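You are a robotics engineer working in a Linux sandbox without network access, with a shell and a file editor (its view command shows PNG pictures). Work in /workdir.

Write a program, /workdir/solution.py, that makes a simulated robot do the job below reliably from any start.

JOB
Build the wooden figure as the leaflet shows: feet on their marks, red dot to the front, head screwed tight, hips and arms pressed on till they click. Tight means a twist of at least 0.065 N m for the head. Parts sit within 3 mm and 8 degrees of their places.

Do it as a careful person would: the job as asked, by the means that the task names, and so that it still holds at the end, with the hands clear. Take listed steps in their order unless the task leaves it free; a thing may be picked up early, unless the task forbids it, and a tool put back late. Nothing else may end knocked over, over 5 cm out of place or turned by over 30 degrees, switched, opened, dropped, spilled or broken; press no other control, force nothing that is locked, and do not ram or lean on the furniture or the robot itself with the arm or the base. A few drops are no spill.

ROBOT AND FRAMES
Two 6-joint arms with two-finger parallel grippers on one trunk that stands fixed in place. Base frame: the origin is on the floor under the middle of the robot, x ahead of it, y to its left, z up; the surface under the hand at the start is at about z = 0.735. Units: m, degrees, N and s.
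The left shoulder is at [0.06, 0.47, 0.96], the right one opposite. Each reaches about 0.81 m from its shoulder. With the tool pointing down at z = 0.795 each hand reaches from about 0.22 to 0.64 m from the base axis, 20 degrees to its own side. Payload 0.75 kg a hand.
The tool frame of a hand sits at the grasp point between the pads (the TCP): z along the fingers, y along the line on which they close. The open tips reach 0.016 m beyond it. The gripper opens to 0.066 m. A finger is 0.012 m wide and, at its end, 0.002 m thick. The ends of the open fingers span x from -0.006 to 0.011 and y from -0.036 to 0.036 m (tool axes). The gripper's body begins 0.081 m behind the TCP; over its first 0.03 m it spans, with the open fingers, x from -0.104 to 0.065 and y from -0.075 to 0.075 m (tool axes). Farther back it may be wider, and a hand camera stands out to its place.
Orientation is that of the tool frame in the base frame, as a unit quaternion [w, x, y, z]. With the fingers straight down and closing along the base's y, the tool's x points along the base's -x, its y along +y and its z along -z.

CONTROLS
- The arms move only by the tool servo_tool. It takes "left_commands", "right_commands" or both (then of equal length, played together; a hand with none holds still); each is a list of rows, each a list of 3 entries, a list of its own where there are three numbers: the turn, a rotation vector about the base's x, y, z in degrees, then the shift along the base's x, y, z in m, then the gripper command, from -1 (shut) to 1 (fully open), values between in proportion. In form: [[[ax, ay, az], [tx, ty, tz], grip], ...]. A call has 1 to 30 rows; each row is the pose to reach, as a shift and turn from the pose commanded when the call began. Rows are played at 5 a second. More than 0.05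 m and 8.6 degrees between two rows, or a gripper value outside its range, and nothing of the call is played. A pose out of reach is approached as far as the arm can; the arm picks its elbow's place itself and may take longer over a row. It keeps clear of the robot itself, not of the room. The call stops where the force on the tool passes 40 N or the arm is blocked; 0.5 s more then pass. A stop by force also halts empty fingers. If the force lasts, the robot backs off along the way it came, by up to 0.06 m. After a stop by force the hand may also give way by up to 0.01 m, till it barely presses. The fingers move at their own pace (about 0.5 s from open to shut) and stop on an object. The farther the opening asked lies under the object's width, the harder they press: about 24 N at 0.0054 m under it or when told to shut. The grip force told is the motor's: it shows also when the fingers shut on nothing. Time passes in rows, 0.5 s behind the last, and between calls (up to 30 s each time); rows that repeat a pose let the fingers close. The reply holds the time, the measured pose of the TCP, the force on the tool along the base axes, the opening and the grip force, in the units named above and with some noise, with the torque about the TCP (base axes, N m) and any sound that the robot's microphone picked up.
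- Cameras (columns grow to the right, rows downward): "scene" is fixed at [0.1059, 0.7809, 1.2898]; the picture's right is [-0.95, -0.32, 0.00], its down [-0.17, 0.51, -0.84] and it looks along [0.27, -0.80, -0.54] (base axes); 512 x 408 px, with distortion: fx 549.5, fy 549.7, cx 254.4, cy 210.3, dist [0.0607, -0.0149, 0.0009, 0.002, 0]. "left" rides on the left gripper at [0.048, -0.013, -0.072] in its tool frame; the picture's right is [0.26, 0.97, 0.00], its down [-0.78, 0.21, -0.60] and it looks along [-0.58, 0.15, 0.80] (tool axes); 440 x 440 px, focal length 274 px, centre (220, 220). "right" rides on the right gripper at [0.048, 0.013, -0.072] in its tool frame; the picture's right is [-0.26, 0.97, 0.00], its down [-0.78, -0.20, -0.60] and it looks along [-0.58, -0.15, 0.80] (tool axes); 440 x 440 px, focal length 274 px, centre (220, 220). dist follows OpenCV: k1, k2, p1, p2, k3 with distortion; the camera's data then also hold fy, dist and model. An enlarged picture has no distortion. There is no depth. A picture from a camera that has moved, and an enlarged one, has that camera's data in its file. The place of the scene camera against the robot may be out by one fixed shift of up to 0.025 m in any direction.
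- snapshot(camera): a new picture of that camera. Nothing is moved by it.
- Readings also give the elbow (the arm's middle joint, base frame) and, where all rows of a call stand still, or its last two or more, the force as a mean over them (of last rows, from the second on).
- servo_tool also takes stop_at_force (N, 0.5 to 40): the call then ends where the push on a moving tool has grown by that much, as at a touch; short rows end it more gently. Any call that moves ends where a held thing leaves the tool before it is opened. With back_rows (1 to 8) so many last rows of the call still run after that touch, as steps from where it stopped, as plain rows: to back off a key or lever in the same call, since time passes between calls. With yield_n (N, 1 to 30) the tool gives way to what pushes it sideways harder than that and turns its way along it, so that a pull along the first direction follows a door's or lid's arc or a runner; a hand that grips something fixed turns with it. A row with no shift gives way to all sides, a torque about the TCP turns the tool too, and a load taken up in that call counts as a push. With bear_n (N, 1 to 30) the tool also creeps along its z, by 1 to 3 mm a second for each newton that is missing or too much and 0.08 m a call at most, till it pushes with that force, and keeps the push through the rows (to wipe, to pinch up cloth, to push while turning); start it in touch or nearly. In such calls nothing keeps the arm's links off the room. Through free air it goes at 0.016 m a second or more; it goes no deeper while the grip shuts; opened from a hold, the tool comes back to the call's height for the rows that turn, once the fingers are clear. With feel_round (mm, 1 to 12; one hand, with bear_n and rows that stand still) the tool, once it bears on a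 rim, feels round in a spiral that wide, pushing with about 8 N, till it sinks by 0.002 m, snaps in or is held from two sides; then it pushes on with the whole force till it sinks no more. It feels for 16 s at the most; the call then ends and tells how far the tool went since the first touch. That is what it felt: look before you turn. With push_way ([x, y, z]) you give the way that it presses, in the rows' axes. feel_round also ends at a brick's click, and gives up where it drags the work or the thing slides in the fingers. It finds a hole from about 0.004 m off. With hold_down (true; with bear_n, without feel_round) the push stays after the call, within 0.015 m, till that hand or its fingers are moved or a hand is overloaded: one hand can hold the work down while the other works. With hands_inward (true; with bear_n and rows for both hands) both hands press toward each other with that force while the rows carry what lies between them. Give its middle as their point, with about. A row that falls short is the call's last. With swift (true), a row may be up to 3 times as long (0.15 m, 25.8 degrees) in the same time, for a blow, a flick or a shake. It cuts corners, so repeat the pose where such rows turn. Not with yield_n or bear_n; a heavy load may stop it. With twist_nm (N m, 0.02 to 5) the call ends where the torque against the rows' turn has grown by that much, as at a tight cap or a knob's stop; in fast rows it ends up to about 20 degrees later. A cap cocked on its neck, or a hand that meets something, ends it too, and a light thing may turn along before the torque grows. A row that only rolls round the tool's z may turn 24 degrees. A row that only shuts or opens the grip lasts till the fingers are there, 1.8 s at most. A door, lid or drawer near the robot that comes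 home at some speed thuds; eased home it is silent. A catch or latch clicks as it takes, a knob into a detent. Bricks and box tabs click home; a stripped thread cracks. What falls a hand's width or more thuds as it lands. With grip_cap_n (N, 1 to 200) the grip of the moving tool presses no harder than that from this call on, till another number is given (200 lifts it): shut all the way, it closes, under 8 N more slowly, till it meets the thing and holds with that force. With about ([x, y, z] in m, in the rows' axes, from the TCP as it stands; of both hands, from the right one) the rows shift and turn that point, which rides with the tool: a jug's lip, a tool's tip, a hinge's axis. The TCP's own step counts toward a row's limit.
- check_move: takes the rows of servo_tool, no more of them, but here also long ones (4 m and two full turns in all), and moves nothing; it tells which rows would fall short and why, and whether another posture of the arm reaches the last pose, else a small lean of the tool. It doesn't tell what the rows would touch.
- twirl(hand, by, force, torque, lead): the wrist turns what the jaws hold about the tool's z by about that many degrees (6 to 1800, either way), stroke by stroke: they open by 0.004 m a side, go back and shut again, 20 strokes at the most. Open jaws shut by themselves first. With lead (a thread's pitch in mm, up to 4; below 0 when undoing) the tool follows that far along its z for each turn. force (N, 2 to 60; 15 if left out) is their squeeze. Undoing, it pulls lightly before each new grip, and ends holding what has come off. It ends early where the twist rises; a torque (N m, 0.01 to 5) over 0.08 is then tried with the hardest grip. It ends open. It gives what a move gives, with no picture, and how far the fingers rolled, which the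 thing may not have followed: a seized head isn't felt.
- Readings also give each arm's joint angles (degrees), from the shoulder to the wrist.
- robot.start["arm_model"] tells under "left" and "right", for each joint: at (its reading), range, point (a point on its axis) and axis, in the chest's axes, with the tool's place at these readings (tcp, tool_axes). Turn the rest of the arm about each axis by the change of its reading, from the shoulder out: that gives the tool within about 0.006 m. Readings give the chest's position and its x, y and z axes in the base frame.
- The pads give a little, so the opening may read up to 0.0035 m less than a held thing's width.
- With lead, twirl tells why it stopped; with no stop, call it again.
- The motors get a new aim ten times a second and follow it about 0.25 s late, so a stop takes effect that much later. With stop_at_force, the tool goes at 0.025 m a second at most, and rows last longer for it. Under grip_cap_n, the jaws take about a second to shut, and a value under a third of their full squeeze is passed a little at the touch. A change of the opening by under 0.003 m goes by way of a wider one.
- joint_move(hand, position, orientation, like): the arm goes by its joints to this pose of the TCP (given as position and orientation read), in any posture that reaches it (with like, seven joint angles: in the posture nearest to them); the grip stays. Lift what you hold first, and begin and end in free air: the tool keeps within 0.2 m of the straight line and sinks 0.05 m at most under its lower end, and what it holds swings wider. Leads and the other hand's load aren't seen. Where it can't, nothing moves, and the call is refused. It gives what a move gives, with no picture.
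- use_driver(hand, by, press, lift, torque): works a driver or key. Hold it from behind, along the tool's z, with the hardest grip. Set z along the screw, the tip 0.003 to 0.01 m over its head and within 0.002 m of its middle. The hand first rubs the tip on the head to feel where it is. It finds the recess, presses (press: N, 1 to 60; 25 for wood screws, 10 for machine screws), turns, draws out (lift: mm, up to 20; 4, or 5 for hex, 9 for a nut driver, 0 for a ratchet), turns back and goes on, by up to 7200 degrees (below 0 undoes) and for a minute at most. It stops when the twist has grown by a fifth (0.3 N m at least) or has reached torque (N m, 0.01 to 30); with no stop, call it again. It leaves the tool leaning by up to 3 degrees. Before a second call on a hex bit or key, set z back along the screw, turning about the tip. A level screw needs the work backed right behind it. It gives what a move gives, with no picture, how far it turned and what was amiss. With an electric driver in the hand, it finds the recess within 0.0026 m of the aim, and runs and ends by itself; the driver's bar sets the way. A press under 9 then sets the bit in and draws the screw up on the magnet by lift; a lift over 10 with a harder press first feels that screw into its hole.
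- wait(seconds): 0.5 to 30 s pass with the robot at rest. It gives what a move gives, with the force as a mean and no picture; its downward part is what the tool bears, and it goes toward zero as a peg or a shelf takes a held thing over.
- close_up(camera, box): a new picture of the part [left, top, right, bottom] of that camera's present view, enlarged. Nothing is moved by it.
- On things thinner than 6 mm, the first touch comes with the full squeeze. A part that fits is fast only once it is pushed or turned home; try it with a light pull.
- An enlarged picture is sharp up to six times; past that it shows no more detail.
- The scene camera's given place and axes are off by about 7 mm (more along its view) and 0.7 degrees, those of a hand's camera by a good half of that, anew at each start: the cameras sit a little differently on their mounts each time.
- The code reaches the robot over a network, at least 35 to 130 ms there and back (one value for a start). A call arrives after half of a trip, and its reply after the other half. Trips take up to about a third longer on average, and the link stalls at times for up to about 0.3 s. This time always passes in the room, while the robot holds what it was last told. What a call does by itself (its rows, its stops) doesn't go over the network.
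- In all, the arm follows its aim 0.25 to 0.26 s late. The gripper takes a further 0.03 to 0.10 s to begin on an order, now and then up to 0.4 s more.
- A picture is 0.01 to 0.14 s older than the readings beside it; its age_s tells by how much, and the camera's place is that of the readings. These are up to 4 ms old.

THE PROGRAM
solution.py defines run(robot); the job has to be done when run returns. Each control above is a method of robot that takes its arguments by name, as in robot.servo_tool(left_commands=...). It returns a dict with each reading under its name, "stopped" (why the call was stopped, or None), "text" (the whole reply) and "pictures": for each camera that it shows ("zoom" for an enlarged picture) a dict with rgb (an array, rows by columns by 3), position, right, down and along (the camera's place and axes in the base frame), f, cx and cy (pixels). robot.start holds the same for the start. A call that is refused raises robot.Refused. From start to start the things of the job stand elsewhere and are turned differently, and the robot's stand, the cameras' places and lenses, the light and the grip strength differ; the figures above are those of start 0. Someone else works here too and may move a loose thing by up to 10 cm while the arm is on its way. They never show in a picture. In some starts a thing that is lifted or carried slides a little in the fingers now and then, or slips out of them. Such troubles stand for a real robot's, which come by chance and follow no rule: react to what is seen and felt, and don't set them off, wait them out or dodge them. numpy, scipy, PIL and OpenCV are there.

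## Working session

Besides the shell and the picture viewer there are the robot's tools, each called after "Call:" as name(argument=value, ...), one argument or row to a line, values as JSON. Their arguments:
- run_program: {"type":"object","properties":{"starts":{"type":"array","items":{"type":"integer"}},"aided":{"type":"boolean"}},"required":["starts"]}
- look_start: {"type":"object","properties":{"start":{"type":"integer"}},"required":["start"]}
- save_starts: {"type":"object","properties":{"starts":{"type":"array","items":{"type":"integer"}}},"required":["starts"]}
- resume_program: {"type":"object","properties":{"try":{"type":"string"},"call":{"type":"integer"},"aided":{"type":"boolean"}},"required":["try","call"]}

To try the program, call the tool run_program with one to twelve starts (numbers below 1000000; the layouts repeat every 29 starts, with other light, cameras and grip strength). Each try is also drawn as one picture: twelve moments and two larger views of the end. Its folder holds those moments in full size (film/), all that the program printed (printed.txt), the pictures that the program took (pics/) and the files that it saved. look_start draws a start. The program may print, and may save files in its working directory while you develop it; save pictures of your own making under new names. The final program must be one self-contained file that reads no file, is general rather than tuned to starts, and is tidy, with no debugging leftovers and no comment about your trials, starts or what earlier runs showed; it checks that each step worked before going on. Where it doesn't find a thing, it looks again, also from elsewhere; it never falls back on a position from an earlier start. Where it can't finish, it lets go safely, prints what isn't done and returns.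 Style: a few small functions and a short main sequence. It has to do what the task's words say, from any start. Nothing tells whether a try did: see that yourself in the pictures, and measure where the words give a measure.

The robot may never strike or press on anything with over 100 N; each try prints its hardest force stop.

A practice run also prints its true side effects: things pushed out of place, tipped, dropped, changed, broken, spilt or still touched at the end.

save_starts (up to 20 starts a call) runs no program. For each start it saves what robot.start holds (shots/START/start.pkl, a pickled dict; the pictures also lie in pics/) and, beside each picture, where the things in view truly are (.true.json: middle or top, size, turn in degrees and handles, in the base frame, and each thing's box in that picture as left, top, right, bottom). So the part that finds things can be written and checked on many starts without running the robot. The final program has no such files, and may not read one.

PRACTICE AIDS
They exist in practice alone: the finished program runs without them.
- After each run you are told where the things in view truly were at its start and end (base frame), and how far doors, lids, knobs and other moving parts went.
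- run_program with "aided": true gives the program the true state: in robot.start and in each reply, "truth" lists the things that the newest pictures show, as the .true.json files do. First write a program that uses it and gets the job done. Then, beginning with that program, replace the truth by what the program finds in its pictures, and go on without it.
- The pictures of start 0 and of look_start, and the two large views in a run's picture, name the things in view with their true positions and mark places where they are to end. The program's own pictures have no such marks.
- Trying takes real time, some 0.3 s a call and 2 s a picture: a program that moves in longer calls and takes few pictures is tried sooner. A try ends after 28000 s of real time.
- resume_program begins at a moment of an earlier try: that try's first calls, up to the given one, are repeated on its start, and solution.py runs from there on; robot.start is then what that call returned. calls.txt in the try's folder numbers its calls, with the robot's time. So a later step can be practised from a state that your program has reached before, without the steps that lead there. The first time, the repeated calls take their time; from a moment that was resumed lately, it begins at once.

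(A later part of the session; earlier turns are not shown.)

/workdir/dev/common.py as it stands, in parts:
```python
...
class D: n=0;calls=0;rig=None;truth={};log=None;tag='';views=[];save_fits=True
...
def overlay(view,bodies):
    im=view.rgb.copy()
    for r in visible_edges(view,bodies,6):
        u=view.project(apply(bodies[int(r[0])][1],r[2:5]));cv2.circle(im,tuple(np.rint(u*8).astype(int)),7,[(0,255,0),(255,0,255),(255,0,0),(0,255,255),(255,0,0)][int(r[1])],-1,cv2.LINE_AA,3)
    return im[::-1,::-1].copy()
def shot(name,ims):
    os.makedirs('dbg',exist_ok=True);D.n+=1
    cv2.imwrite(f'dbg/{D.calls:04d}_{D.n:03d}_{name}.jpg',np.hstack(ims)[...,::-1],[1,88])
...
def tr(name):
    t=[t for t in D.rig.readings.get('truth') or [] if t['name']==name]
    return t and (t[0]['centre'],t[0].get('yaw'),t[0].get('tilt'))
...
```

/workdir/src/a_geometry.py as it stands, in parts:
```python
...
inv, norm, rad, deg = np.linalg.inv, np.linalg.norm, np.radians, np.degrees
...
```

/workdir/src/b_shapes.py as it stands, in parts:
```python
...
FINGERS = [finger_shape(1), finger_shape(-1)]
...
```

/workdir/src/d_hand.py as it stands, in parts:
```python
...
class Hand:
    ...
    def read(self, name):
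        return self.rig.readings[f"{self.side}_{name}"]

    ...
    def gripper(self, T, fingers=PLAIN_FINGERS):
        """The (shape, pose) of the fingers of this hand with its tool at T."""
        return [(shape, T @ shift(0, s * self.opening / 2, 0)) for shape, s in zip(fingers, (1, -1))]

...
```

```bash
cd /workdir && ls && wc -l src/*.py && cat src/f_calibrate.py
```

```text
__pycache__
bak
build.py
dev
dev0.py
kin.py
montage.py
pics
runs
shots
showlog.py
solution.py
src
start0
tmp
tools_truth.py
   143 src/a_geometry.py
   134 src/b_shapes.py
   249 src/c_vision.py
   178 src/d_hand.py
   288 src/e_world.py
   179 src/f_calibrate.py
   105 src/g_survey.py
   254 src/g_xidentify.py
   310 src/h_plan.py
   379 src/i_handle.py
    88 src/j_main.py
  2307 total


# ---------------------------------------------------------------- finding the base and calibrating the arms on it

def plane(low, high, cell, height):
    """The places of a level grid's cells; rows run along x and columns along y."""
    x, y = np.mgrid[low[0]:high[0]:cell, low[1]:high[1]:cell]
    return np.stack([x, y, 0 * x + height], -1)


def best_match(image, places, pattern, yaws):
    """The score and the level pose at which a square pattern agrees best with an image of the places."""
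    found = []
    for yaw in yaws:
        turn = cv2.getRotationMatrix2D(((len(pattern) - 1) / 2,) * 2, float(yaw), 1)
        kernel = cv2.warpAffine(pattern.astype(np.float32), turn, pattern.shape)
        score = cv2.filter2D(image.astype(np.float32), -1, kernel, borderType=cv2.BORDER_CONSTANT)
        found.append((score.max(), placed(spin(2, rad(yaw)), places.reshape(-1, 3)[score.argmax()])))
    return max(found, key=lambda f: f[0])


def disc_candidates(view):
    """Places on the table where the picture shows something like a brown disc, best first."""
    places = plane((0.06, -0.31), (0.78, 0.41), 0.004, DISC - 0.006)
    brown = 0.4 + sample(view.classes("brown")[..., 0] - np.float32(0.4) * ~view.masked, view.pixels(places))
    r = np.hypot(*np.mgrid[-21:22, -21:22]) * 4
    inside, around = r < 54, (r > 70) & (r < 82)
    score = cv2.filter2D(brown, -1, inside / inside.sum() - 0.7 * around / around.sum())
    peaks = (score == cv2.dilate(score, np.ones((21, 21), np.uint8))) & (score > 0.35)
    return places[peaks][np.argsort(-score[peaks])[:4]] + 0.006 * UP


def marks_pose(view, centre):
    """The level pose of the base near the centre that best explains the white marks, up to a half turn."""
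    pale = view.rgb.min(2).astype(np.float32)
    lines = cv2.morphologyEx(np.log(pale + 10), cv2.MORPH_TOPHAT, np.ones((9, 9), np.uint8))
    lines = np.minimum(lines, 0.6) * cv2.blur(view.classes("brown"), (13, 13))
    places, pattern = plane(centre - 0.06, centre + 0.06, 0.001, DISC), np.zeros((71, 71), np.float32)
    marks = skin_of(SHAPES["base"][:2]).reshape(2, -1, 3) - [0, 0.0091, 0]
    cv2.polylines(pattern, np.rint(marks[..., 1::-1] * 1000 + 35).astype(np.int32), True, 1)
    pattern = cv2.GaussianBlur(pattern, (0, 0), 1.0) - cv2.GaussianBlur(pattern, (0, 0), 4.0)
    from_above = sample(cv2.GaussianBlur(lines, (0, 0), 1.5), view.pixels(places))
    return best_match(from_above, places, pattern, range(0, 180, 6))[1]


def sight_base(view, centre, built):
    """The base's pose as one picture shows it, with the information of that fit; None if it is not there."""
    marks, best = marks_pose(view, centre), (0.0, None)
    for turn in (0, np.pi):
        guess = marks @ spin(2, turn) @ shift(0, -0.0091, 0)
        for shape, reaches in ((SHAPES["base"][:4] + untraced(built), [0.005, 0.004, 0.003, 0.002]),
                               (SHAPES["base"] + built, [0.004, 0.003, 0.001, 0.0005])):
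            result = fit([view], lambda x: [view.bodies([(shape, nudge(guess, x))])], [0.08] * 3 + [0.01] * 3, reaches)
            guess = nudge(guess, result.x)
        good, total = result.support[0][0]
        if total > 80 and good / total > max(best[0], 0.6):
            best = good / total, (guess, result.information)
    return best[1]


def find_base(world, hand, expected=None):
    """Searches the hand's present view for the base; gives its pose and the information of the fit."""
    centres = [] if expected is None else [expected]
    for search in range(2):
        for centre in centres:
            sighting = sight_base(hand.look(centre + 0.035 * UP, 0.105), centre, world.built_shape())
            if sighting:
                return sighting
        centres = [] if search else disc_candidates(hand.look())


def confirm_base(world, hand):
    """Makes sure from afar that the base has not been moved; one picture tells its bearing better than its distance."""
    found = find_base(world, hand, world.base[:3, 3])
    if found:
        pose, eye = found[0], (hand.tool @ hand.mount)[:3, 3]
        pose = placed(pose, eye + (pose[:3, 3] - eye) * (world.base[2, 3] - eye[2]) / (pose[2, 3] - eye[2]))
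        if norm(gap(world.base, pose)[3:5]) > 0.015 or abs(pose[:3, 0] @ world.base[:3, 1]) > 0.17:
            world.base = settled(pose)
            raise Trouble("the base has been moved")


def calibrate_camera(hand):
    """Finds how the camera sits on the gripper from the outline of the open fingers."""
    view = hand.look()
    nominal = camera_mount(hand.side)
    result = fit([view], lambda x: [hand.gripper(inv(nudge(nominal, x)), FINGERS)], [0.008] * 3 + [0.005] * 3,
                 [0.01, 0.008, 0.006, 0.004, 0.003, 0.002, 0.001, 0.0005])
    hand.mount = nudge(nominal, result.x)
    return hand.mount, np.linalg.cholesky(result.information).T


Sighting = namedtuple("Sighting", "hand q seen weights")
ERROR_SPREAD = np.r_[rad([1.5, 1.2, 1.0, 3.5, 3.0, 3.5]), [0.002] * 2, 0.0001, [0.002] * 3]


def seen_at(sighting):
    """Where a sighting puts the base, by the hand's present calibration."""
    return sighting.hand.tool_at(sighting.q) @ sighting.hand.mount @ sighting.seen


def fit_arms(hands, mounts, sightings):
    """Adjusts joint offsets, stands and camera mounts to the sightings; gives the base's pose and the misfits."""
    flat = level(seen_at(sightings[0]))

    def adopt(x):
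        for hand, (mount, _), errors in zip(hands, mounts, x[:36].reshape(2, 18)):
            known = errors[:12] * ERROR_SPREAD
            hand.offsets, hand.mount = known[:6], nudge(mount, errors[12:] * 0.003)
            hand.stand = nudge(shift(*shoulder(hand.side)), known[6:]) @ shift(*-shoulder(hand.side))
        return nudge(flat, np.r_[0, 0, x[36:] * 0.01, 0])

    def misfits(base):
        return np.array([s.weights @ gap(base, seen_at(s)) for s in sightings])

    def residuals(x):
        errors = x[:36].reshape(2, 18)
        cameras = [0.7 * weights @ e[12:] * 0.003 for (_, weights), e in zip(mounts, errors)]
        return np.r_[misfits(adopt(x)).ravel(), errors[:, :12].ravel(), np.ravel(cameras)]

    base = adopt(least_squares(residuals, np.zeros(39), loss="soft_l1", f_scale=2, max_nfev=12).x)
    return base, norm(misfits(base), axis=1)


def sighting_of(hand, found):
    pose, information = found
    spread = 2 * inv(information) + np.diag(np.r_[rad([0.2] * 3), [0.0006] * 3] ** 2)
    return Sighting(hand, hand.q, inv(hand.tool @ hand.mount) @ pose, np.linalg.cholesky(inv(spread)).T)


def varied_views(world, hand, point, count):
    """Poses that see a point with the arm in postures as different as may be, in a handy order."""
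    bearings = deg(heading(point - shoulder(hand.side))) + np.array([-45, 0, 45])
    azimuth, lean, roll, distance, dip = grid(bearings, (-25, -5, 15, 32), (-65, 0, 65), (0.25, 0.32), (6, 18))
    poses = hand.aimed(point, tool_turn(azimuth, lean, roll), distance, dip)
    q, reach = hand.solve(poses)
    good = (reach > rad(10)) & (world.room([], hand).clearance(hand, q, FULL_OPENING) > 0.025)
    poses, q, chosen = poses[good], q[good] * [2, 2, 2, 1, 1.5, 0.7], []
    while len(chosen) < min(count, len(q)):
        others = q[chosen] if chosen else q.mean(0)[None]
        chosen.append(norm(q[:, None] - others, axis=2).min(1).argmax())
    return poses[sorted(chosen, key=lambda k: q[k, 5])]


def search_base(world, hands):
    """Looks over the table from one place after another till the base is seen."""
    for (x, y), hand in itertools.product(((0.4, 0.05), (0.3, 0.0), (0.5, 0.1), (0.4, 0.2), (0.4, -0.1)), hands):
        pose = hand.aimed(np.array([x, y, TABLE]), tool_turn(35 * SIDE[hand.side], 5), 0.37, 10.0)
        if hand.solve(pose)[1] > 0:
            travel(world, hand, pose, 0.02)
            found = find_base(world, hand)
            if found:
                return hand, found
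            travel_home(world, hand)
    raise Trouble("the base is nowhere to be seen")


def calibrate(world, hands):
    """Learns each arm's errors by looking at the base from many sides; the last looks tell whether it stood still."""
    for hand in hands:
        hand.take_command()
    mounts = [calibrate_camera(hand) for hand in hands]
    first, found = search_base(world, hands)
    sightings, strays = [sighting_of(first, found)], []
    base, _ = fit_arms(hands, mounts, sightings)
    for hand, count in ((first, 7), (first.other, 7), (first, 3)):
        travel_home(world, hand.other)
        for pose in varied_views(world, hand, base[:3, 3] + 0.02 * UP, count):
            travel(world, hand, pose, 0.02)
            sightings += [sighting_of(hand, found) for found in [find_base(world, hand, base[:3, 3])] if found]
            base, misfits = fit_arms(hands, mounts, sightings)
            if misfits.max() > 9 + 2 * world.setbacks:
                strays.append(sightings.pop(misfits.argmax()))
                base, _ = fit_arms(hands, mounts, sightings)
            if len(strays) > 1:
                raise Trouble("the base has been moved")
    if min(sum(s.hand is hand for s in sightings) for hand in hands) < 4:
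        raise Trouble("the base was seen too seldom to calibrate the arms")
    world.base = base
```

```bash
cd /workdir && cat dev/common.py && cat build.py && ls runs | tail -30
```

```text
# ======== DEV ========
import pickle,time,traceback,os,sys
np.set_printoptions(precision=2,suppress=True,linewidth=200)
MM=np.array([57.2958]*3+[1000]*3)
class D: n=0;calls=0;rig=None;truth={};log=None;tag='';views=[];save_fits=True
def dbg(*a):
    if D.log is None: D.log=open('log.txt','a',buffering=1)
    print(f"[{D.calls} {D.rig.readings.get('time_s',0) if D.rig else 0:.0f}s cpu{time.process_time():.0f}]",*a,file=D.log)
_call=Rig.call
def call(self,control,**k):
    D.rig=self;r=_call(self,control,**k);D.calls+=1
    for t in r.get('truth') or []: D.truth[(t['name'],)+((tuple(np.round(t['centre'],2)),) if t['name'] in('thigh','shin with foot') else ())]=t
    extra=[l for l in r['text'].split('\n') if l and not l.startswith(('stops so far','time_s','left_','right_','chest ','left joints allow','right joints allow','truth')) ]
    if control in('snapshot','close_up'): extra=[l for l in extra if 'click' in l or 'sound' in l or 'thud' in l]
    if extra or r['stopped']: dbg('   ',control,{a:b for a,b in k.items() if 'commands' not in a},r['stopped'],' | '.join(extra)[:600])
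    if control=='servo_tool':
        if not hasattr(D,'moves'): D.moves=open('moves.txt','a',buffering=1)
        for h in self.hands:
            if h.side+'_commands' in k: print(D.calls,h.side,len(k[h.side+'_commands']),int(bool(r['stopped'])),h.held.name.replace(' ','_') if h.held else '-',*np.round(deg(h.q),2),*h.read('contact_force'),*h.read('moment'),*h.read('position'),file=D.moves)
        for h in self.hands:
            if h.held and h.held.name=='base' and r.get('truth'): P=h.tool@h.hold;dbg('carry',f'w{h.opening*1e3:.1f} F{norm(h.read("contact_force")):.0f} est',np.round(P[:3,3]*1e3),round(deg(heading(P[:,0]))%360-180),'true',tr('figure base'))
    return r
Rig.call=call
def overlay(view,bodies):
    im=view.rgb.copy()
    for r in visible_edges(view,bodies,6):
        u=view.project(apply(bodies[int(r[0])][1],r[2:5]));cv2.circle(im,tuple(np.rint(u*8).astype(int)),7,[(0,255,0),(255,0,255),(255,0,0),(0,255,255),(255,0,0)][int(r[1])],-1,cv2.LINE_AA,3)
    return im[::-1,::-1].copy()
def shot(name,ims):
    os.makedirs('dbg',exist_ok=True);D.n+=1
    cv2.imwrite(f'dbg/{D.calls:04d}_{D.n:03d}_{name}.jpg',np.hstack(ims)[...,::-1],[1,88])
def checkpoint(name,rig,world,**extra):
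    st=dict(hands=[{k:v for k,v in h.__dict__.items() if k not in('rig','held','look')} for h in rig.hands],held=[world.loose.index(h.held) if h.held in world.loose else None for h in rig.hands],
            things=[{k:v for k,v in t.__dict__.items() if k!='shape'} for t in world.loose],ndone=len(world.done),done=[STEPS.index(s) for s in world.done],world={k:v for k,v in world.__dict__.items() if k not in('done','loose','handled')},handled=world.loose.index(world.handled) if world.handled in world.loose else None,
            readings={k:v for k,v in rig.readings.items() if k not in('pictures','arm_model') and 'times' not in k},calls=D.calls,clicks=rig.clicks,extra=extra)
    pickle.dump(st,open(f'ck_{D.calls:04d}_{name}.pkl','wb'));dbg('CHECKPOINT',name,D.calls)
def restore(robot,path):
    st=pickle.load(open(path,'rb'));robot.start.update({**st['readings'],**robot.start});rig=Rig(robot);world=World();D.calls=st['calls'];D.rig=rig;rig.clicks=st['clicks']
    things=[]
    for d in st['things']: t=Thing(d['name'],d['pose']);t.__dict__.update(d);things.append(t)
    world.__dict__.update(st['world'])
    world.done=[STEPS[k] for k in st.get('done',range(st['ndone']))];world.loose=things;world.handled=None if st.get('handled') is None else things[st['handled']]
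    for h,d,k in zip(rig.hands,st['hands'],st['held']): h.__dict__.update(d);h.held=None if k is None else things[k]
    return rig,world,st['extra']
def tr(name):
    t=[t for t in D.rig.readings.get('truth') or [] if t['name']==name]
    return t and (t[0]['centre'],t[0].get('yaw'),t[0].get('tilt'))
NAMES={'shin with foot':'shin','thigh':'thigh','waist ball':'waist','chest piece':'chest','neck':'neck','hips with spine':'hips','head':'head','hanging arm':'hanging arm','waving arm':'waving arm'}
def truth_world(world,truth):
    world.loose=[];fixed=[]
    for t in truth:
        n=NAMES.get(t['name']);c=t['centre'];R=spin(2,rad(t.get('yaw',0)+180))
        if n and n.endswith('arm'):
            mid=(11.9,-43.6) if n[0]=='h' else (-34.9,20.4)
            world.loose.append(Thing(n,shift(c[0],c[1],.7425)@R@spin(0,np.pi/2)@shift(-mid[0]/1e3,0,-mid[1]/1e3)))
        elif n:
            h={'shin':56,'thigh':56,'waist':14,'chest':42,'neck':11,'hips':103,'head':34}[n]/2000
            world.loose.append(Thing(n,shift(*c)@R@spin(0,rad(t['tilt']))@shift(0,-.009*(n=='shin'),-h)))
        elif 'board' in t['name']:
            s=t['size'];fixed.append(apply(shift(c[0],c[1],TABLE)@R,Lump(box((-s[0]*500,s[0]*500),(-s[1]*500,s[1]*500),(0,12))).skin))
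        elif t['name']=='leaflet':
            u,v=np.mgrid[-.21:.21:.008,-1:1:.02];fixed.append(apply(shift(c[0],c[1],TABLE)@R,np.c_[u.ravel(),v.ravel()*.0965,(1-abs(v.ravel()))*.265]))
        elif 'shirt' in t['name']:
            u,v=np.mgrid[-.12:.12:.008,-.11:.11:.008];fixed.append(np.c_[c[0]+u.ravel(),c[1]+v.ravel(),0*u.ravel()+.8])
    world.fixed=np.vstack(fixed)
def fdebug(): pass
def wrap_log(owner,name,fmt):
    f=getattr(owner,name) if owner else globals()[name]
    def g(*a,**k):
        r=f(*a,**k);s=fmt(r,*a,**k)
        if s: dbg(name,s)
        return r
    if owner: setattr(owner,name,g)
    else: globals()[name]=g
def on_figure():
    T=D.rig.readings.get('truth') or [];b=[t for t in T if t['name']=='figure base']
    if b: D.base=b[0]
    if not hasattr(D,'base'): return ''
    B=shift(*D.base['centre'][:2],DISC)@spin(2,rad(D.base['yaw']+180));o=[]
    for t in T:
        p=apply(inv(B),np.array(t['centre']))*1e3
        if t['name'] in NAMES and norm(p[:2])<(90 if p[2]>60 else 40): o.append(f"{t['name'][:3]}({p[0]:.0f},{p[1]:.0f},{p[2]:.0f} y{(t.get('yaw',0)-D.base['yaw']+180)%360-180:.0f} t{t.get('tilt')})")
    return f"base{D.base['centre'][:2]} y{D.base['yaw']} "+' '.join(o)
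def mlog(r,s,*a,**k):
    w,h=s.world,s.hand;things=[(s.thing.shape,h.tool@h.hold)]+w.bodies(w.base,w.slack)
    shot(s.thing.name.split()[0],[overlay(v,v.bodies(things)) for n,v in enumerate(s.views)])
    return f'{np.round(r,2)} miss {s.miss()*MM} hips {w.slack[:3]*57.3} chest {w.slack[6:9]*57.3}'
wrap_log(Fitting,'measure',mlog)
_lm=Fitting.look_at_marks
def lam(s):
    b=s.world.base;V=[];L=Hand.look;Hand.look=lambda *a:V.append(L(*a)) or V[-1]
    try: _lm(s)
    finally: Hand.look=L
    shot('marks',[overlay(v,v.bodies([(SHAPES['base'][:2],s.world.base)]+s.world.background()[1:])) for v in V]);dbg('marks',f'{deg(heading(b[:,0]))-180:.1f} -> {deg(heading(s.world.base[:,0]))-180:.1f}',tr('figure base'))
Fitting.look_at_marks=lam
wrap_log(None,'fit_arms',lambda r,H,m,S:f"{S[-1].hand.side} {np.round(r[1]).astype(int)} {r[0][:2,3]*1e3} {tr('figure base')}")
wrap_log(None,'toe_turn',lambda r,*a:f'{deg(r):.0f}')
wrap_log(Fitting,'probe',lambda r,s,o:f'{o} {r} sight {deg(heading(apply(inv(placed(s.world.base,np.zeros(3))),s.shunned[-1]))):.0f}')
wrap_log(Fitting,'engage',lambda r,s:f'miss {s.miss()*MM}')
wrap_log(Fitting,'lower',lambda r,s,h:f'{h} miss {s.miss()*MM}')
wrap_log(Fitting,'check',lambda r,s,l:f'{"OK" if r else "OFF"} {s.step.name} miss {s.miss()*MM} TRUE {on_figure()}')
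wrap_log(Hand,'roll',lambda r,h,a,s,**k:k and f'{deg(a):.0f} q6 {deg(h.q[5]):.0f} z {h.tool[2,3]:.4f} M {h.read("moment")}')
wrap_log(None,'set_down',lambda r,w,h,g:f'at {g[:3,3]} miss')
wrap_log(None,'grasp',lambda r,w,p:f'{p.thing.name} width {p.hand.opening*1e3:.1f}/{p.width*1e3:.1f} hold err {gap(inv(p.held),p.hand.hold)*MM} skew {deg(norm(turn_of(p.held@inv(p.grasp)))):.0f}')
wrap_log(None,'best_of',lambda p,w,P:(f'{p.thing.name} {p.hand.side} score {p.score:.2f} at {p.thing.middle} lean {lean_of(p.thing.pose@p.grasp):.0f}->{lean_of(p.goal@p.grasp):.0f} goal {p.goal[:3,3]}'+(' HANDOVER' if p.then else '') if p else f'none of {len(P)}'))
def flog(r,w,h,e=None):
    return w.base is not None and (f'{h.side} '+(f'{gap(w.base,r[0])*MM}' if r else 'NOT FOUND'))
wrap_log(None,'find_base',flog)
_refind=refind
def refind(world,hand,thing,reaches):
    p=thing.pose.copy();look=hand.look;V=[];hand.look=lambda *a:V.append(look(*a)) or V[-1]
    try: r=_refind(world,hand,thing,reaches)
    finally: del hand.look
    shot('find',[overlay(V[0],V[0].bodies([(thing.shape,thing.pose)]+world.background([thing])))]);dbg('refind',thing.name,round(r,2),gap(p,thing.pose)*MM);return r
def pack(V): return [(None,{k:x for k,x in v.__dict__.items() if k in('rgb','f','centre','size','camera','cast')},[T for _,T in v.fingers]+[inv(v.camera)@T for _,T in v.other_hand]) for v in V]
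_map=map_table
def map_table(world,views): D.wide=views;return _map(world,views)
_adopt=adopt_parts
def adopt_parts(world,views,spots):
    before=[(t.name,t.pose) for t in world.loose];_adopt(world,views,spots);o=[]
    T=[t for t in D.truth.values() if t['name'] in NAMES]
    for g in world.loose:
        t=min(T,key=lambda t:norm(t['centre'][:2]-g.middle[:2])) if T else None;tl=deg(np.arccos(np.clip(g.pose[2,2],-1,1)))
        if t and (NAMES[t['name']]!=g.name or norm(t['centre'][:2]-g.middle[:2])>.02 or abs(tl-t['tilt'])>3): o.append(f"{g.name} {tl:.0f} vs {t['name']} {t['tilt']}")
    dbg('adopt spots',len(spots),'missing',missing_parts(world),'odd',o)
    if not before or o or missing_parts(world): pickle.dump((pack(D.wide+views),list(D.truth.values()),world.base,len(world.done)),open(f'survey_{D.calls:04d}.pkl','wb'))
_init=Trouble.__init__
def tinit(self,*a):
    _init(self,*a);dbg('TROUBLE',*a,[f.name for f in traceback.extract_stack()[:-1] if f.filename.endswith('solution.py') and f.name not in('g','run','<genexpr>')][-5:],'TRUE',on_figure())
    D.troubles.append(str(a[0])[:40])
Trouble.__init__=tinit
D.troubles=[]
class Cap(BaseException): pass
def staged(name,label):
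    f=globals()[name]
    def g(world,hands,*a):
        checkpoint(label(world),hands[0].rig,world);return f(world,hands,*a)
    globals()[name]=g
staged('carry_out',lambda w:f'step{len(w.done)}');staged('shift_base',lambda w:'shift');staged('survey',lambda w:'survey');staged('clear_hands',lambda w:'clear')
_build=build
def build(world,hands):
    stage,D.stage=getattr(D,'stage',None),None
    if D.rig and (D.rig.readings['time_s']-D.t0>getattr(D,'limit',1700) or D.troubles and D.troubles.count(D.troubles[-1])>=3): raise Cap
    try:
        if stage is None: return _build(world,hands)
        if stage=='clear': return _build(world,hands)
        if stage=='survey': survey(world,hands)
        if stage in('survey','shift') and not world.done: shift_base(world,hands)
        if stage in('survey','shift') and missing_parts(world): survey(world,hands)
        while world.todo: carry_out(world,hands,world.todo[0])
    except Trouble: raise
    except Exception: dbg('EXC',traceback.format_exc());raise
_run=run
def run(robot):
    global Rig,World
    if robot.start['time_s']>1:
        import glob
        for path in sorted(glob.glob('/workdir/runs/*/ck_*_*.pkl'),reverse=True):
            r=pickle.load(open(path,'rb'))['readings']
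            if abs(r['time_s']-robot.start['time_s'])<3 and norm(np.r_[r['left_position'],r['right_position']]-np.r_[robot.start['left_position'],robot.start['right_position']])<0.002: break
        else: print('no checkpoint');return
        rig,world,_=restore(robot,path);D.stage=path.split('_')[-1][:-4];dbg('RESUME',path);Rig,World=(lambda r:rig),(lambda:world)
    D.t0=robot.start['time_s']
    try: _run(robot)
    except Cap: print('CAPPED')
    dbg('END',on_figure())
import glob,sys
src=''.join(open(f).read() for f in sorted(glob.glob('/workdir/src/*.py')))
if len(sys.argv)>1: src+='\n\n'+open('/workdir/dev/common.py').read()+'\n\n'+open(f'/workdir/dev/{sys.argv[1]}.py').read()
open('/workdir/solution.py','w').write(src);compile(src,'solution.py','exec');print(len(src.splitlines()),'lines')
029_start32
029_start34
029_start41
029_start71
029_start79
029_start81
030_start100
030_start108
030_start129
030_start137
030_start44
030_start47
030_start54
030_start62
031_start100
031_start108
031_start129
031_start33
031_start44
031_start46
031_start54
031_start71
032_start129
032_start39
032_start44
032_start45
032_start53
032_start56
032_start60
032_start64
```

```bash
cd /workdir && cp -r src bak/ctx12_start && cat src/a_geometry.py src/d_hand.py
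```

```text
"""Builds the wooden figure with two soft arms, guided by the two hand cameras."""
import itertools
import re
from collections import namedtuple
from contextlib import suppress
from functools import cache, cached_property, partial

import cv2
import numpy as np
from scipy import ndimage
from scipy.optimize import least_squares
from scipy.spatial import ConvexHull, cKDTree
from scipy.spatial.transform import Rotation

cv2.setNumThreads(1)
RANDOM = np.random.default_rng(0)
inv, norm, rad, deg = np.linalg.inv, np.linalg.norm, np.radians, np.degrees

# ---------------------------------------------------------------- geometry

TABLE, BOARD, DISC = 0.735, 0.747, 0.7555
STAND = (0.177, 0.826)
UP = np.array([0.0, 0.0, 1.0])
SIDE = {"left": -1, "right": 1}
JOINT_LOW, JOINT_HIGH = rad([-175, -104, 2, -175, -105, -175]), rad([175, 70, 170, 175, 126, 175])
UPPER_ARM, FOREARM, WRIST = np.array([0.0595, 0.0, 0.3]), 0.3, 0.1997
KINK = np.arctan2(UPPER_ARM[0], UPPER_ARM[2])


def spin(axis, angle):
    """4 x 4 turns about a coordinate axis, for one angle or an array of them."""
    i, j = (axis + 1) % 3, (axis + 2) % 3
    T = np.zeros(np.shape(angle) + (4, 4))
    T[..., axis, axis] = T[..., 3, 3] = 1
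    T[..., i, i] = T[..., j, j] = np.cos(angle)
    T[..., j, i] = np.sin(angle)
    T[..., i, j] = -T[..., j, i]
    return T


def shift(x, y, z):
    T = np.eye(4)
    T[:3, 3] = x, y, z
    return T


def placed(T, origins):
    """The turns of the poses T at other origins."""
    T = np.array(np.broadcast_to(T, np.broadcast_shapes(T.shape[:-2], np.shape(origins)[:-1]) + (4, 4)))
    T[..., :3, 3] = origins
    return T


def raised(T, height):
    return placed(T, T[..., :3, 3] + height * UP)


def twist(x):
    """The pose that a rotation vector and a shift stand for."""
    T = shift(*x[3:6])
    T[:3, :3] = cv2.Rodrigues(np.array(x[:3], float))[0]
    return T


def turn_of(T):
    return Rotation.from_matrix(T[..., :3, :3]).as_rotvec()


def nudge(T, x):
    """T turned about its own origin and shifted, both along the parent's axes."""
    moved = twist(x) @ T
    moved[:3, 3] = T[:3, 3] + x[3:6]
    return moved


def backed(T, distance):
    """Tool poses drawn back along the fingers."""
    return T @ shift(0, 0, -distance)


def gap(A, B):
    """The nudge that takes pose A to pose B."""
    return np.r_[turn_of(B @ inv(A)), B[:3, 3] - A[:3, 3]]


def apply(T, points):
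    return points @ np.swapaxes(T[..., :3, :3], -1, -2) + (T[..., None, :3, 3] if T.ndim > 2 else T[:3, 3])


def unit(v):
    return v / np.maximum(norm(v, axis=-1, keepdims=True), 1e-12)


def heading(v):
    return np.arctan2(v[1], v[0])


def wrap(angle):
    return (angle + np.pi) % (2 * np.pi) - np.pi


def grid(*axes):
    return np.array(list(itertools.product(*axes)), float).T


def tool_turn(azimuth, lean, roll=0.0):
    """Fingers pointing down, then leant towards the azimuth and rolled (degrees)."""
    return spin(2, rad(azimuth)) @ spin(1, rad(180 - lean)) @ spin(2, rad(roll))


def shoulder(side):
    return np.array([0.06, -0.47 * SIDE[side], 0.96])


def links(side, q):
    """Poses of the elbow, the wrist and the tool at the joint angles q (... x 6)."""
    elbow = shift(*shoulder(side)) @ spin(2, q[..., 0]) @ spin(1, q[..., 1]) @ shift(*UPPER_ARM)
    wrist = elbow @ spin(1, q[..., 2]) @ shift(0, 0, FOREARM) @ spin(2, q[..., 3])
    return elbow, wrist, wrist @ spin(1, q[..., 4]) @ spin(2, q[..., 5]) @ shift(0, 0, WRIST)


def joints(side, T, offsets=0.0):
    """Joint angles for tool poses, and by how much they clear the limits (below 0: out of reach)."""
    w = T[..., :3, 3] - WRIST * T[..., :3, 2] - shoulder(side)
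    upper = norm(UPPER_ARM)
    c = ((w * w).sum(-1) - upper**2 - FOREARM**2) / (2 * upper * FOREARM)
    bend = np.arccos(np.clip(c, -1, 1))
    yaw = np.arctan2(w[..., 1], w[..., 0])
    pitch = np.arctan2(np.hypot(w[..., 0], w[..., 1]), w[..., 2]) - KINK
    pitch = pitch - np.arctan2(FOREARM * np.sin(bend), upper + FOREARM * np.cos(bend))
    M = spin(1, -pitch - bend - KINK) @ spin(2, -yaw) @ T
    q = np.stack([yaw, pitch, bend + KINK, np.arctan2(M[..., 1, 2], M[..., 0, 2]),
                  np.arccos(np.clip(M[..., 2, 2], -1, 1)), np.arctan2(M[..., 2, 1], -M[..., 2, 0])], -1) - offsets
    room = np.minimum(q - JOINT_LOW, JOINT_HIGH - q).min(-1)
    return q, np.minimum(np.minimum(room, q[..., 4] - rad(10)), (0.985 - c) * 3)


def camera_mount(side):
    s = SIDE[side]
    u, _, v = np.linalg.svd([[-0.2558 * s, -0.7763, -0.5762], [0.9667, -0.2054 * s, -0.1525 * s], [0, -0.596, 0.803]])
    T = shift(0.0482, 0.0128 * s, -0.0726)
    T[:3, :3] = u @ v
    return T


# ---------------------------------------------------------------- the robot

FULL_OPENING = 0.066
BACKLASH = rad([0.15, 0.65, 0.3, 0.05, 0.05, 0.05])
PLAIN_FINGERS = [untraced(finger) for finger in FINGERS]


class Trouble(Exception):
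    """A step has not worked, but another attempt may."""


class Rig:
    """The robot with its two hands, its newest readings and the number of clicks it has heard."""

    def __init__(self, robot):
        self.robot, self.readings, self.clicks = robot, dict(robot.start), 0
        self.hands = [Hand(self, side) for side in SIDE]

    def call(self, control, **arguments):
        try:
            reply = getattr(self.robot, control)(**arguments)
        except self.robot.Refused as refusal:
            raise Trouble(f"{control} was refused: {refusal}")
        self.readings.update(reply)
        self.clicks += bool(re.search("heard:.*(snap|click)", reply["text"]))
        return reply


class Hand:
    """One arm. Poses are true ones: the readings corrected by the calibration."""

    def __init__(self, rig, side):
        self.rig, self.side = rig, side
        self.offsets, self.stand, self.mount = np.zeros(6), np.eye(4), camera_mount(side)
        self.cast, self.lag, self.grip = np.array([0.1, 0.0]), np.zeros(6), 1.0
        self.held, self.hold, self.command = None, None, self.reading

    def read(self, name):
        return self.rig.readings[f"{self.side}_{name}"]

    @property
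    def other(self):
        return self.rig.hands[self is self.rig.hands[0]]

    @property
    def opening(self):
        return self.read("grip_width")

    @property
    def reading(self):
        T = shift(*self.read("position"))
        T[:3, :3] = Rotation.from_quat(np.roll(self.read("orientation"), -1)).as_matrix()
        return T

    @property
    def q(self):
        return joints(self.side, self.reading)[0]

    @property
    def tool(self):
        return self.tool_at(self.q)

    def tool_at(self, q):
        return self.stand @ links(self.side, q + self.offsets)[2]

    def solve(self, T):
        return joints(self.side, inv(self.stand) @ T, self.offsets)

    def rows(self, aims):
        """Rows of servo_tool that lead from the present joint angles through the aims."""
        lead = wrap(joints(self.side, self.command)[0] - self.q)
        return [gap(self.command, T) for T in links(self.side, np.asarray(aims) + lead)[2]]

    def servo(self, rows, **options):
        commands = [[deg(row[:3]).tolist(), row[3:].tolist(), self.grip] for row in rows]
        reply = self.rig.call("servo_tool", **{self.side + "_commands": commands}, **options)
        cut_short = reply["stopped"] or "out of reach" in reply["text"]
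        self.command = self.reading if cut_short else nudge(self.command, rows[-1])
        return reply

    def take_command(self):
        """Commands the pose that is read, so that the commanded pose is known from here on."""
        self.command = self.reading
        self.rig.call("joint_move", hand=self.side, position=list(self.read("position")),
                      orientation=list(self.read("orientation")), like=list(self.read("joint angles")))

    def roll(self, angle, step, **options):
        """Turns the last joint alone by the angle, so many degrees a row."""
        angles = np.linspace(0, angle, int(abs(angle) / rad(step)) + 2)[1:]
        return self.servo([np.r_[self.command[:3, 2] * a, 0, 0, 0] for a in np.r_[angles, angle, angle]], **options)

    def spaced(self, corners, step, angle):
        """Joint angles along straight joint moves through the corners, in steps of limited size."""
        path = []
        for a, b in itertools.pairwise(corners):
            T = links(self.side, np.linspace(a, b, 7))[2]
            far = norm(np.diff(T[:, :3, 3], axis=0), axis=1).max() * 6 / step
            wide = max(norm(turn_of(T[1:] @ inv(T[:-1])), axis=1).max() * 6, abs(b - a).max() / 1.5) / rad(angle)
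            path += list(np.linspace(a, b, int(max(far, wide)) + 2)[1:])

    def play(self, path, touching=False, slow=False):
        """Follows joint angles, leading each joint by the play that its friction causes.

        Friction alone can trip the force limit of a stretched arm, so a path in free air goes on slowly after a stop,
        as long as it makes headway.
        """
        while len(path):
            start, lag, aims = self.q, self.lag, [self.q]
            for q, step in zip(path[:24], np.diff(np.vstack([start, path[:24]]), axis=0)):
                lag = np.clip(lag + 5 * step, -BACKLASH, BACKLASH)
                aims.append(q + lag - self.lag)
            aims = self.spaced(aims, 0.046, 8)[:29]
            stopped = self.servo(self.rows(np.vstack([aims, aims[-1]])))["stopped"]
            self.lag = self.lag + aims[-1] - self.q
            if stopped or not touching:
                self.lag = np.clip(self.lag, -BACKLASH, BACKLASH)
            if stopped and (touching or "force" not in stopped or slow and norm(self.q - start) < 0.04):
                raise Trouble(f"the {self.side} hand was stopped: {stopped}")
            if stopped:
                rest = path[norm(path[:24] - self.q, axis=1).argmin():]
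                return self.play(self.spaced([self.q, *rest], 0.008, 2), slow=True)
            path = path[24:]

    def straight(self, q, goal, step):
        """Joint angles that lead the tool from where it is at q straight to a pose; None if the arm cannot follow."""
        start = self.tool_at(q)
        way = gap(start, goal)
        count = int(max(norm(way[3:]) / step, norm(way[:3]) / (8 * step))) + 1
        path, room = self.solve(np.array([nudge(start, way * k / count) for k in range(1, count + 1)]))
        return path if room.min() > -rad(4) and abs(np.diff(np.vstack([q, path]), axis=0)).max() < 1 else None

    def line(self, goal, step=0.012, touching=False):
        """Moves the tool straight to a pose."""
        path = self.straight(self.q, goal, step)
        if path is None:
            raise Trouble(f"the {self.side} hand cannot reach that far")
        self.play(path, touching)

    def settle(self, goal, within=0.001, attempts=4):
        """Repeats small corrections till the tool rests near the pose; gives the distance that is left."""
        for attempt in range(attempts + 1):
            miss = gap(self.tool, goal)
            miss = np.hypot(norm(miss[3:]), 0.05 * norm(miss[:3]))
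            if miss < within or attempt == attempts:
                return miss
            self.line(goal)

    def open_to(self, width):
        self.grip = float(np.clip(2 * width / FULL_OPENING - 1, -1, 1))
        self.servo(np.zeros((4, 6)))

    def gripper(self, T, fingers=PLAIN_FINGERS):
        """The (shape, pose) of the fingers of this hand with its tool at T."""
        return [(shape, T @ shift(0, s * self.opening / 2, 0)) for shape, s in zip(fingers, (1, -1))]

    def look(self, point=None, radius=0.0):
        """A picture of the whole view, or one enlarged to the ball of that radius about a point."""
        if point is None:
            reply = self.rig.call("snapshot", camera=self.side)
        else:
            X = apply(inv(self.tool @ self.mount), point)
            half = float(np.clip(274 * radius / max(X[2], 0.01), 37, 220))
            u, v = np.clip(220 + 274 * X[:2] / max(X[2], 0.01), half, 440 - half).tolist()
            reply = self.rig.call("close_up", camera=self.side, box=[u - half, v - half, u + half, v + half])
        picture = next(iter(reply["pictures"].values()))
        camera = self.tool @ self.mount
        if point is None:
            self.cast = colour_cast(picture["rgb"])
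        other = self.other.gripper(self.other.tool, FINGERS) + [(GRIPPER_BODY, self.other.tool)]
        return View(picture, camera, self.cast, self.gripper(inv(self.mount)), other)

    def aimed(self, point, turns, distance, dip=0.0):
        """Tool poses with the given turns whose camera sees the point so many degrees off the fingertips."""
        sight = np.stack([0 * dip, -np.sin(rad(dip)), np.cos(rad(dip))], -1) * np.asarray(distance)[..., None]
        return placed(turns, point - (turns[..., :3, :3] @ apply(self.mount, sight)[..., None])[..., 0])
```

```bash
cd /workdir && grep -n "fit_arms\|TROUBLE" runs/032_start44/log.txt | cut -c1-230 | head -70; cat dev/full.py dev/base.py
```

```text
1:[7 4s cpu1] fit_arms left [0] [437.05 -24.44] ([0.433, -0.027, 0.807], 5.0, 0)
2:[10 10s cpu1] fit_arms left [0 0] [429.68 -31.72] ([0.433, -0.027, 0.807], 5.0, 0)
3:[12 13s cpu2] fit_arms left [0 0 1] [430.2  -33.01] ([0.433, -0.027, 0.807], 5.0, 0)
4:[14 15s cpu2] fit_arms left [0 1 1 1] [429.66 -31.92] ([0.433, -0.027, 0.807], 5.0, 0)
5:[16 18s cpu3] fit_arms left [0 1 1 1 1] [429.67 -32.08] ([0.433, -0.027, 0.807], 5.0, 0)
6:[18 21s cpu3] fit_arms left [0 1 1 1 1 1] [429.18 -31.94] ([0.433, -0.027, 0.807], 5.0, 0)
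7:[20 23s cpu4] fit_arms left [0 1 1 1 1 1 1] [428.6  -32.03] ([0.433, -0.027, 0.807], 5.0, 0)
8:[22 26s cpu4] fit_arms left [0 1 1 1 1 1 1 0] [428.55 -31.92] ([0.433, -0.027, 0.807], 5.0, 0)
9:[25 35s cpu5] fit_arms right [ 2  2  2  2  2  3  2  3 20] [428.81 -33.7 ] ([0.433, -0.027, 0.807], 5.0, 0)
10:[25 35s cpu5] fit_arms left [0 1 1 1 1 1 1 0] [428.55 -31.92] ([0.433, -0.027, 0.807], 5.0, 0)
11:[27 38s cpu6] fit_arms right [ 1  2  2  1  2  2  1  2 13] [429.26 -30.26] ([0.433, -0.027, 0.807], 5.0, 0)
12:[27 38s cpu6] fit_arms left [0 1 1 1 1 1 1 0] [428.55 -31.92] ([0.433, -0.027, 0.807], 5.0, 0)
13:[27 38s cpu6] TROUBLE the base has been moved ['keep_trying', 'build', 'build', 'calibrate'] TRUE base[0.433, -0.027] y5.0 
14:[34 44s cpu7] fit_arms left [0] [431.73 -30.83] ([0.433, -0.027, 0.807], 5.0, 0)
15:[37 50s cpu7] fit_arms left [1 0] [433.54 -30.35] ([0.433, -0.027, 0.807], 5.0, 0)
16:[39 53s cpu8] fit_arms left [1 1 1] [434.59 -36.88] ([0.433, -0.027, 0.807], 5.0, 0)
17:[41 55s cpu8] fit_arms left [1 2 2 2] [432.57 -32.9 ] ([0.433, -0.027, 0.807], 5.0, 0)
18:[43 58s cpu9] fit_arms left [1 2 2 2 1] [432.34 -33.27] ([0.433, -0.027, 0.807], 5.0, 0)
19:[45 62s cpu9] fit_arms left [2 1 2 2 1 3] [432.51 -32.64] ([0.433, -0.027, 0.807], 5.0, 0)
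20:[47 65s cpu10] fit_arms left [2 1 2 2 1 3 2] [432.73 -31.98] ([0.433, -0.027, 0.807], 5.0, 0)
21:[49 69s cpu11] fit_arms left [2 1 2 2 1 2 2 3] [430.93 -32.14] ([0.433, -0.027, 0.807], 5.0, 0)
22:[52 77s cpu11] fit_arms right [ 2  1  3  3  2  5  4  5 17] [431.93 -32.86] ([0.433, -0.027, 0.807], 5.0, 0)
23:[52 77s cpu12] fit_arms left [2 1 2 2 1 2 2 3] [430.93 -32.14] ([0.433, -0.027, 0.807], 5.0, 0)
24:[54 81s cpu12] fit_arms right [2 1 2 3 1 3 3 3 4] [440.32 -24.53] ([0.433, -0.027, 0.807], 5.0, 0)
25:[56 85s cpu13] fit_arms right [2 1 2 2 1 2 2 3 1 1] [445.38 -19.9 ] ([0.433, -0.027, 0.807], 5.0, 0)
26:[58 88s cpu14] fit_arms right [2 1 2 2 1 2 3 3 2 2 2] [445.58 -19.58] ([0.433, -0.027, 0.807], 5.0, 0)
27:[60 92s cpu15] fit_arms right [2 1 2 2 1 2 2 3 2 1 1 2] [446.84 -17.6 ] ([0.433, -0.027, 0.807], 5.0, 0)
28:[62 97s cpu16] fit_arms right [2 1 2 2 1 2 2 3 2 1 1 2 2] [446.67 -18.05] ([0.433, -0.027, 0.807], 5.0, 0)
29:[64 100s cpu17] fit_arms right [2 1 2 3 1 3 3 4 6 4 5 3 2 3] [448.06 -18.44] ([0.433, -0.027, 0.807], 5.0, 0)
30:[69 115s cpu18] fit_arms left [2 1 2 2 1 3 3 4 6 4 4 2 2 3 2] [447.7  -18.22] ([0.433, -0.027, 0.807], 5.0, 0)
31:[72 123s cpu19] fit_arms left [2 1 2 2 1 2 2 3 2 2 2 2 1 2 2 1] [446.92 -18.15] ([0.433, -0.027, 0.807], 5.0, 0)
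32:[74 126s cpu20] fit_arms left [2 1 2 2 1 3 3 4 7 5 5 3 3 3 2 2 3] [446.94 -18.72] ([0.433, -0.027, 0.807], 5.0, 0)
110:[362 498s cpu108] TROUBLE there is no free path for the left hand ['build', 'carry_out', 'put_on', 'engage', 'travel'] TRUE base[0.372, 0.114] y-94.0 shi(13,9,28 y-2 t0) shi(-14,8,58 y2 t0)
159:[538 748s cpu140] TROUBLE the fingers did not get hold of the thigh ['build', 'carry_out', 'fetch', 'pick', 'grasp'] TRUE base[0.371, 0.113] y-94.0 shi(13,9,28 y-2 t0) thi(14,-0,84 y-18 t0) shi(-13,8,28 y6 t0)
211:[714 990s cpu164] TROUBLE there is no way to bring the waist to the figure ['keep_trying', 'build', 'build', 'carry_out', 'fetch'] TRUE base[0.372, 0.115] y-94.0 shi(13,9,28 y-2 t0) thi(13,-0,84 y-18 t0) shi(-14,8,28 y6 t0) th
236:[847 1193s cpu194] TROUBLE the fingers did not get hold of the waist ['build', 'carry_out', 'fetch', 'pick', 'grasp'] TRUE base[0.372, 0.115] y-94.0 shi(13,9,28 y-2 t0) thi(13,-0,84 y-18 t0) shi(-14,8,28 y6 t0) thi(-12,-1,84 y
289:[1070 1492s cpu235] TROUBLE the chest is not on the figure as it should be ['keep_trying', 'build', 'build', 'carry_out', 'check'] TRUE base[0.373, 0.115] y-93.0 shi(14,10,28 y-3 t0) thi(14,1,84 y-20 t0) shi(-13,9,28 y5 t0) th
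363:[1338 1919s cpu263] TROUBLE the head is not on the figure as it should be ['keep_trying', 'build', 'build', 'carry_out', 'check'] TRUE base[0.372, 0.11] y-91.0 shi(14,9,28 y-3 t0) thi(13,0,84 y-20 t0) shi(-13,10,28 y5 t0) thi(
def carry_out(world,hands,step): dbg('AT STEP',on_figure());raise Cap
```

```bash
cd /workdir && cat > dev/cal.py <<'EOF'
_fit_arms=fit_arms
D.all=[]
_so=sighting_of
def sighting_of(hand,found):
    s=_so(hand,found);D.all.append((hand.side,s.q,s.seen,s.weights,hand.lag.copy(),tr('figure base'),np.array(hand.read('joint angles'))));return s
_cc=calibrate_camera
D.mounts=[]
def calibrate_camera(hand):
    L=hand.look;V=[];hand.look=lambda *a:V.append(L(*a)) or V[-1]
    try: r=_cc(hand)
    finally: del hand.look
    shot('cam',[overlay(V[0],hand.gripper(inv(hand.mount),FINGERS))])
    D.mounts.append((hand.side,)+r);return r
_cal=calibrate
def calibrate(world,hands):
    world.setbacks=1000
    try: _cal(world,hands)
    finally: pickle.dump((D.all,D.mounts),open('cal.pkl','wb'))
    raise Cap
EOF
python3 build.py cal
```

```text
2496 lines
```

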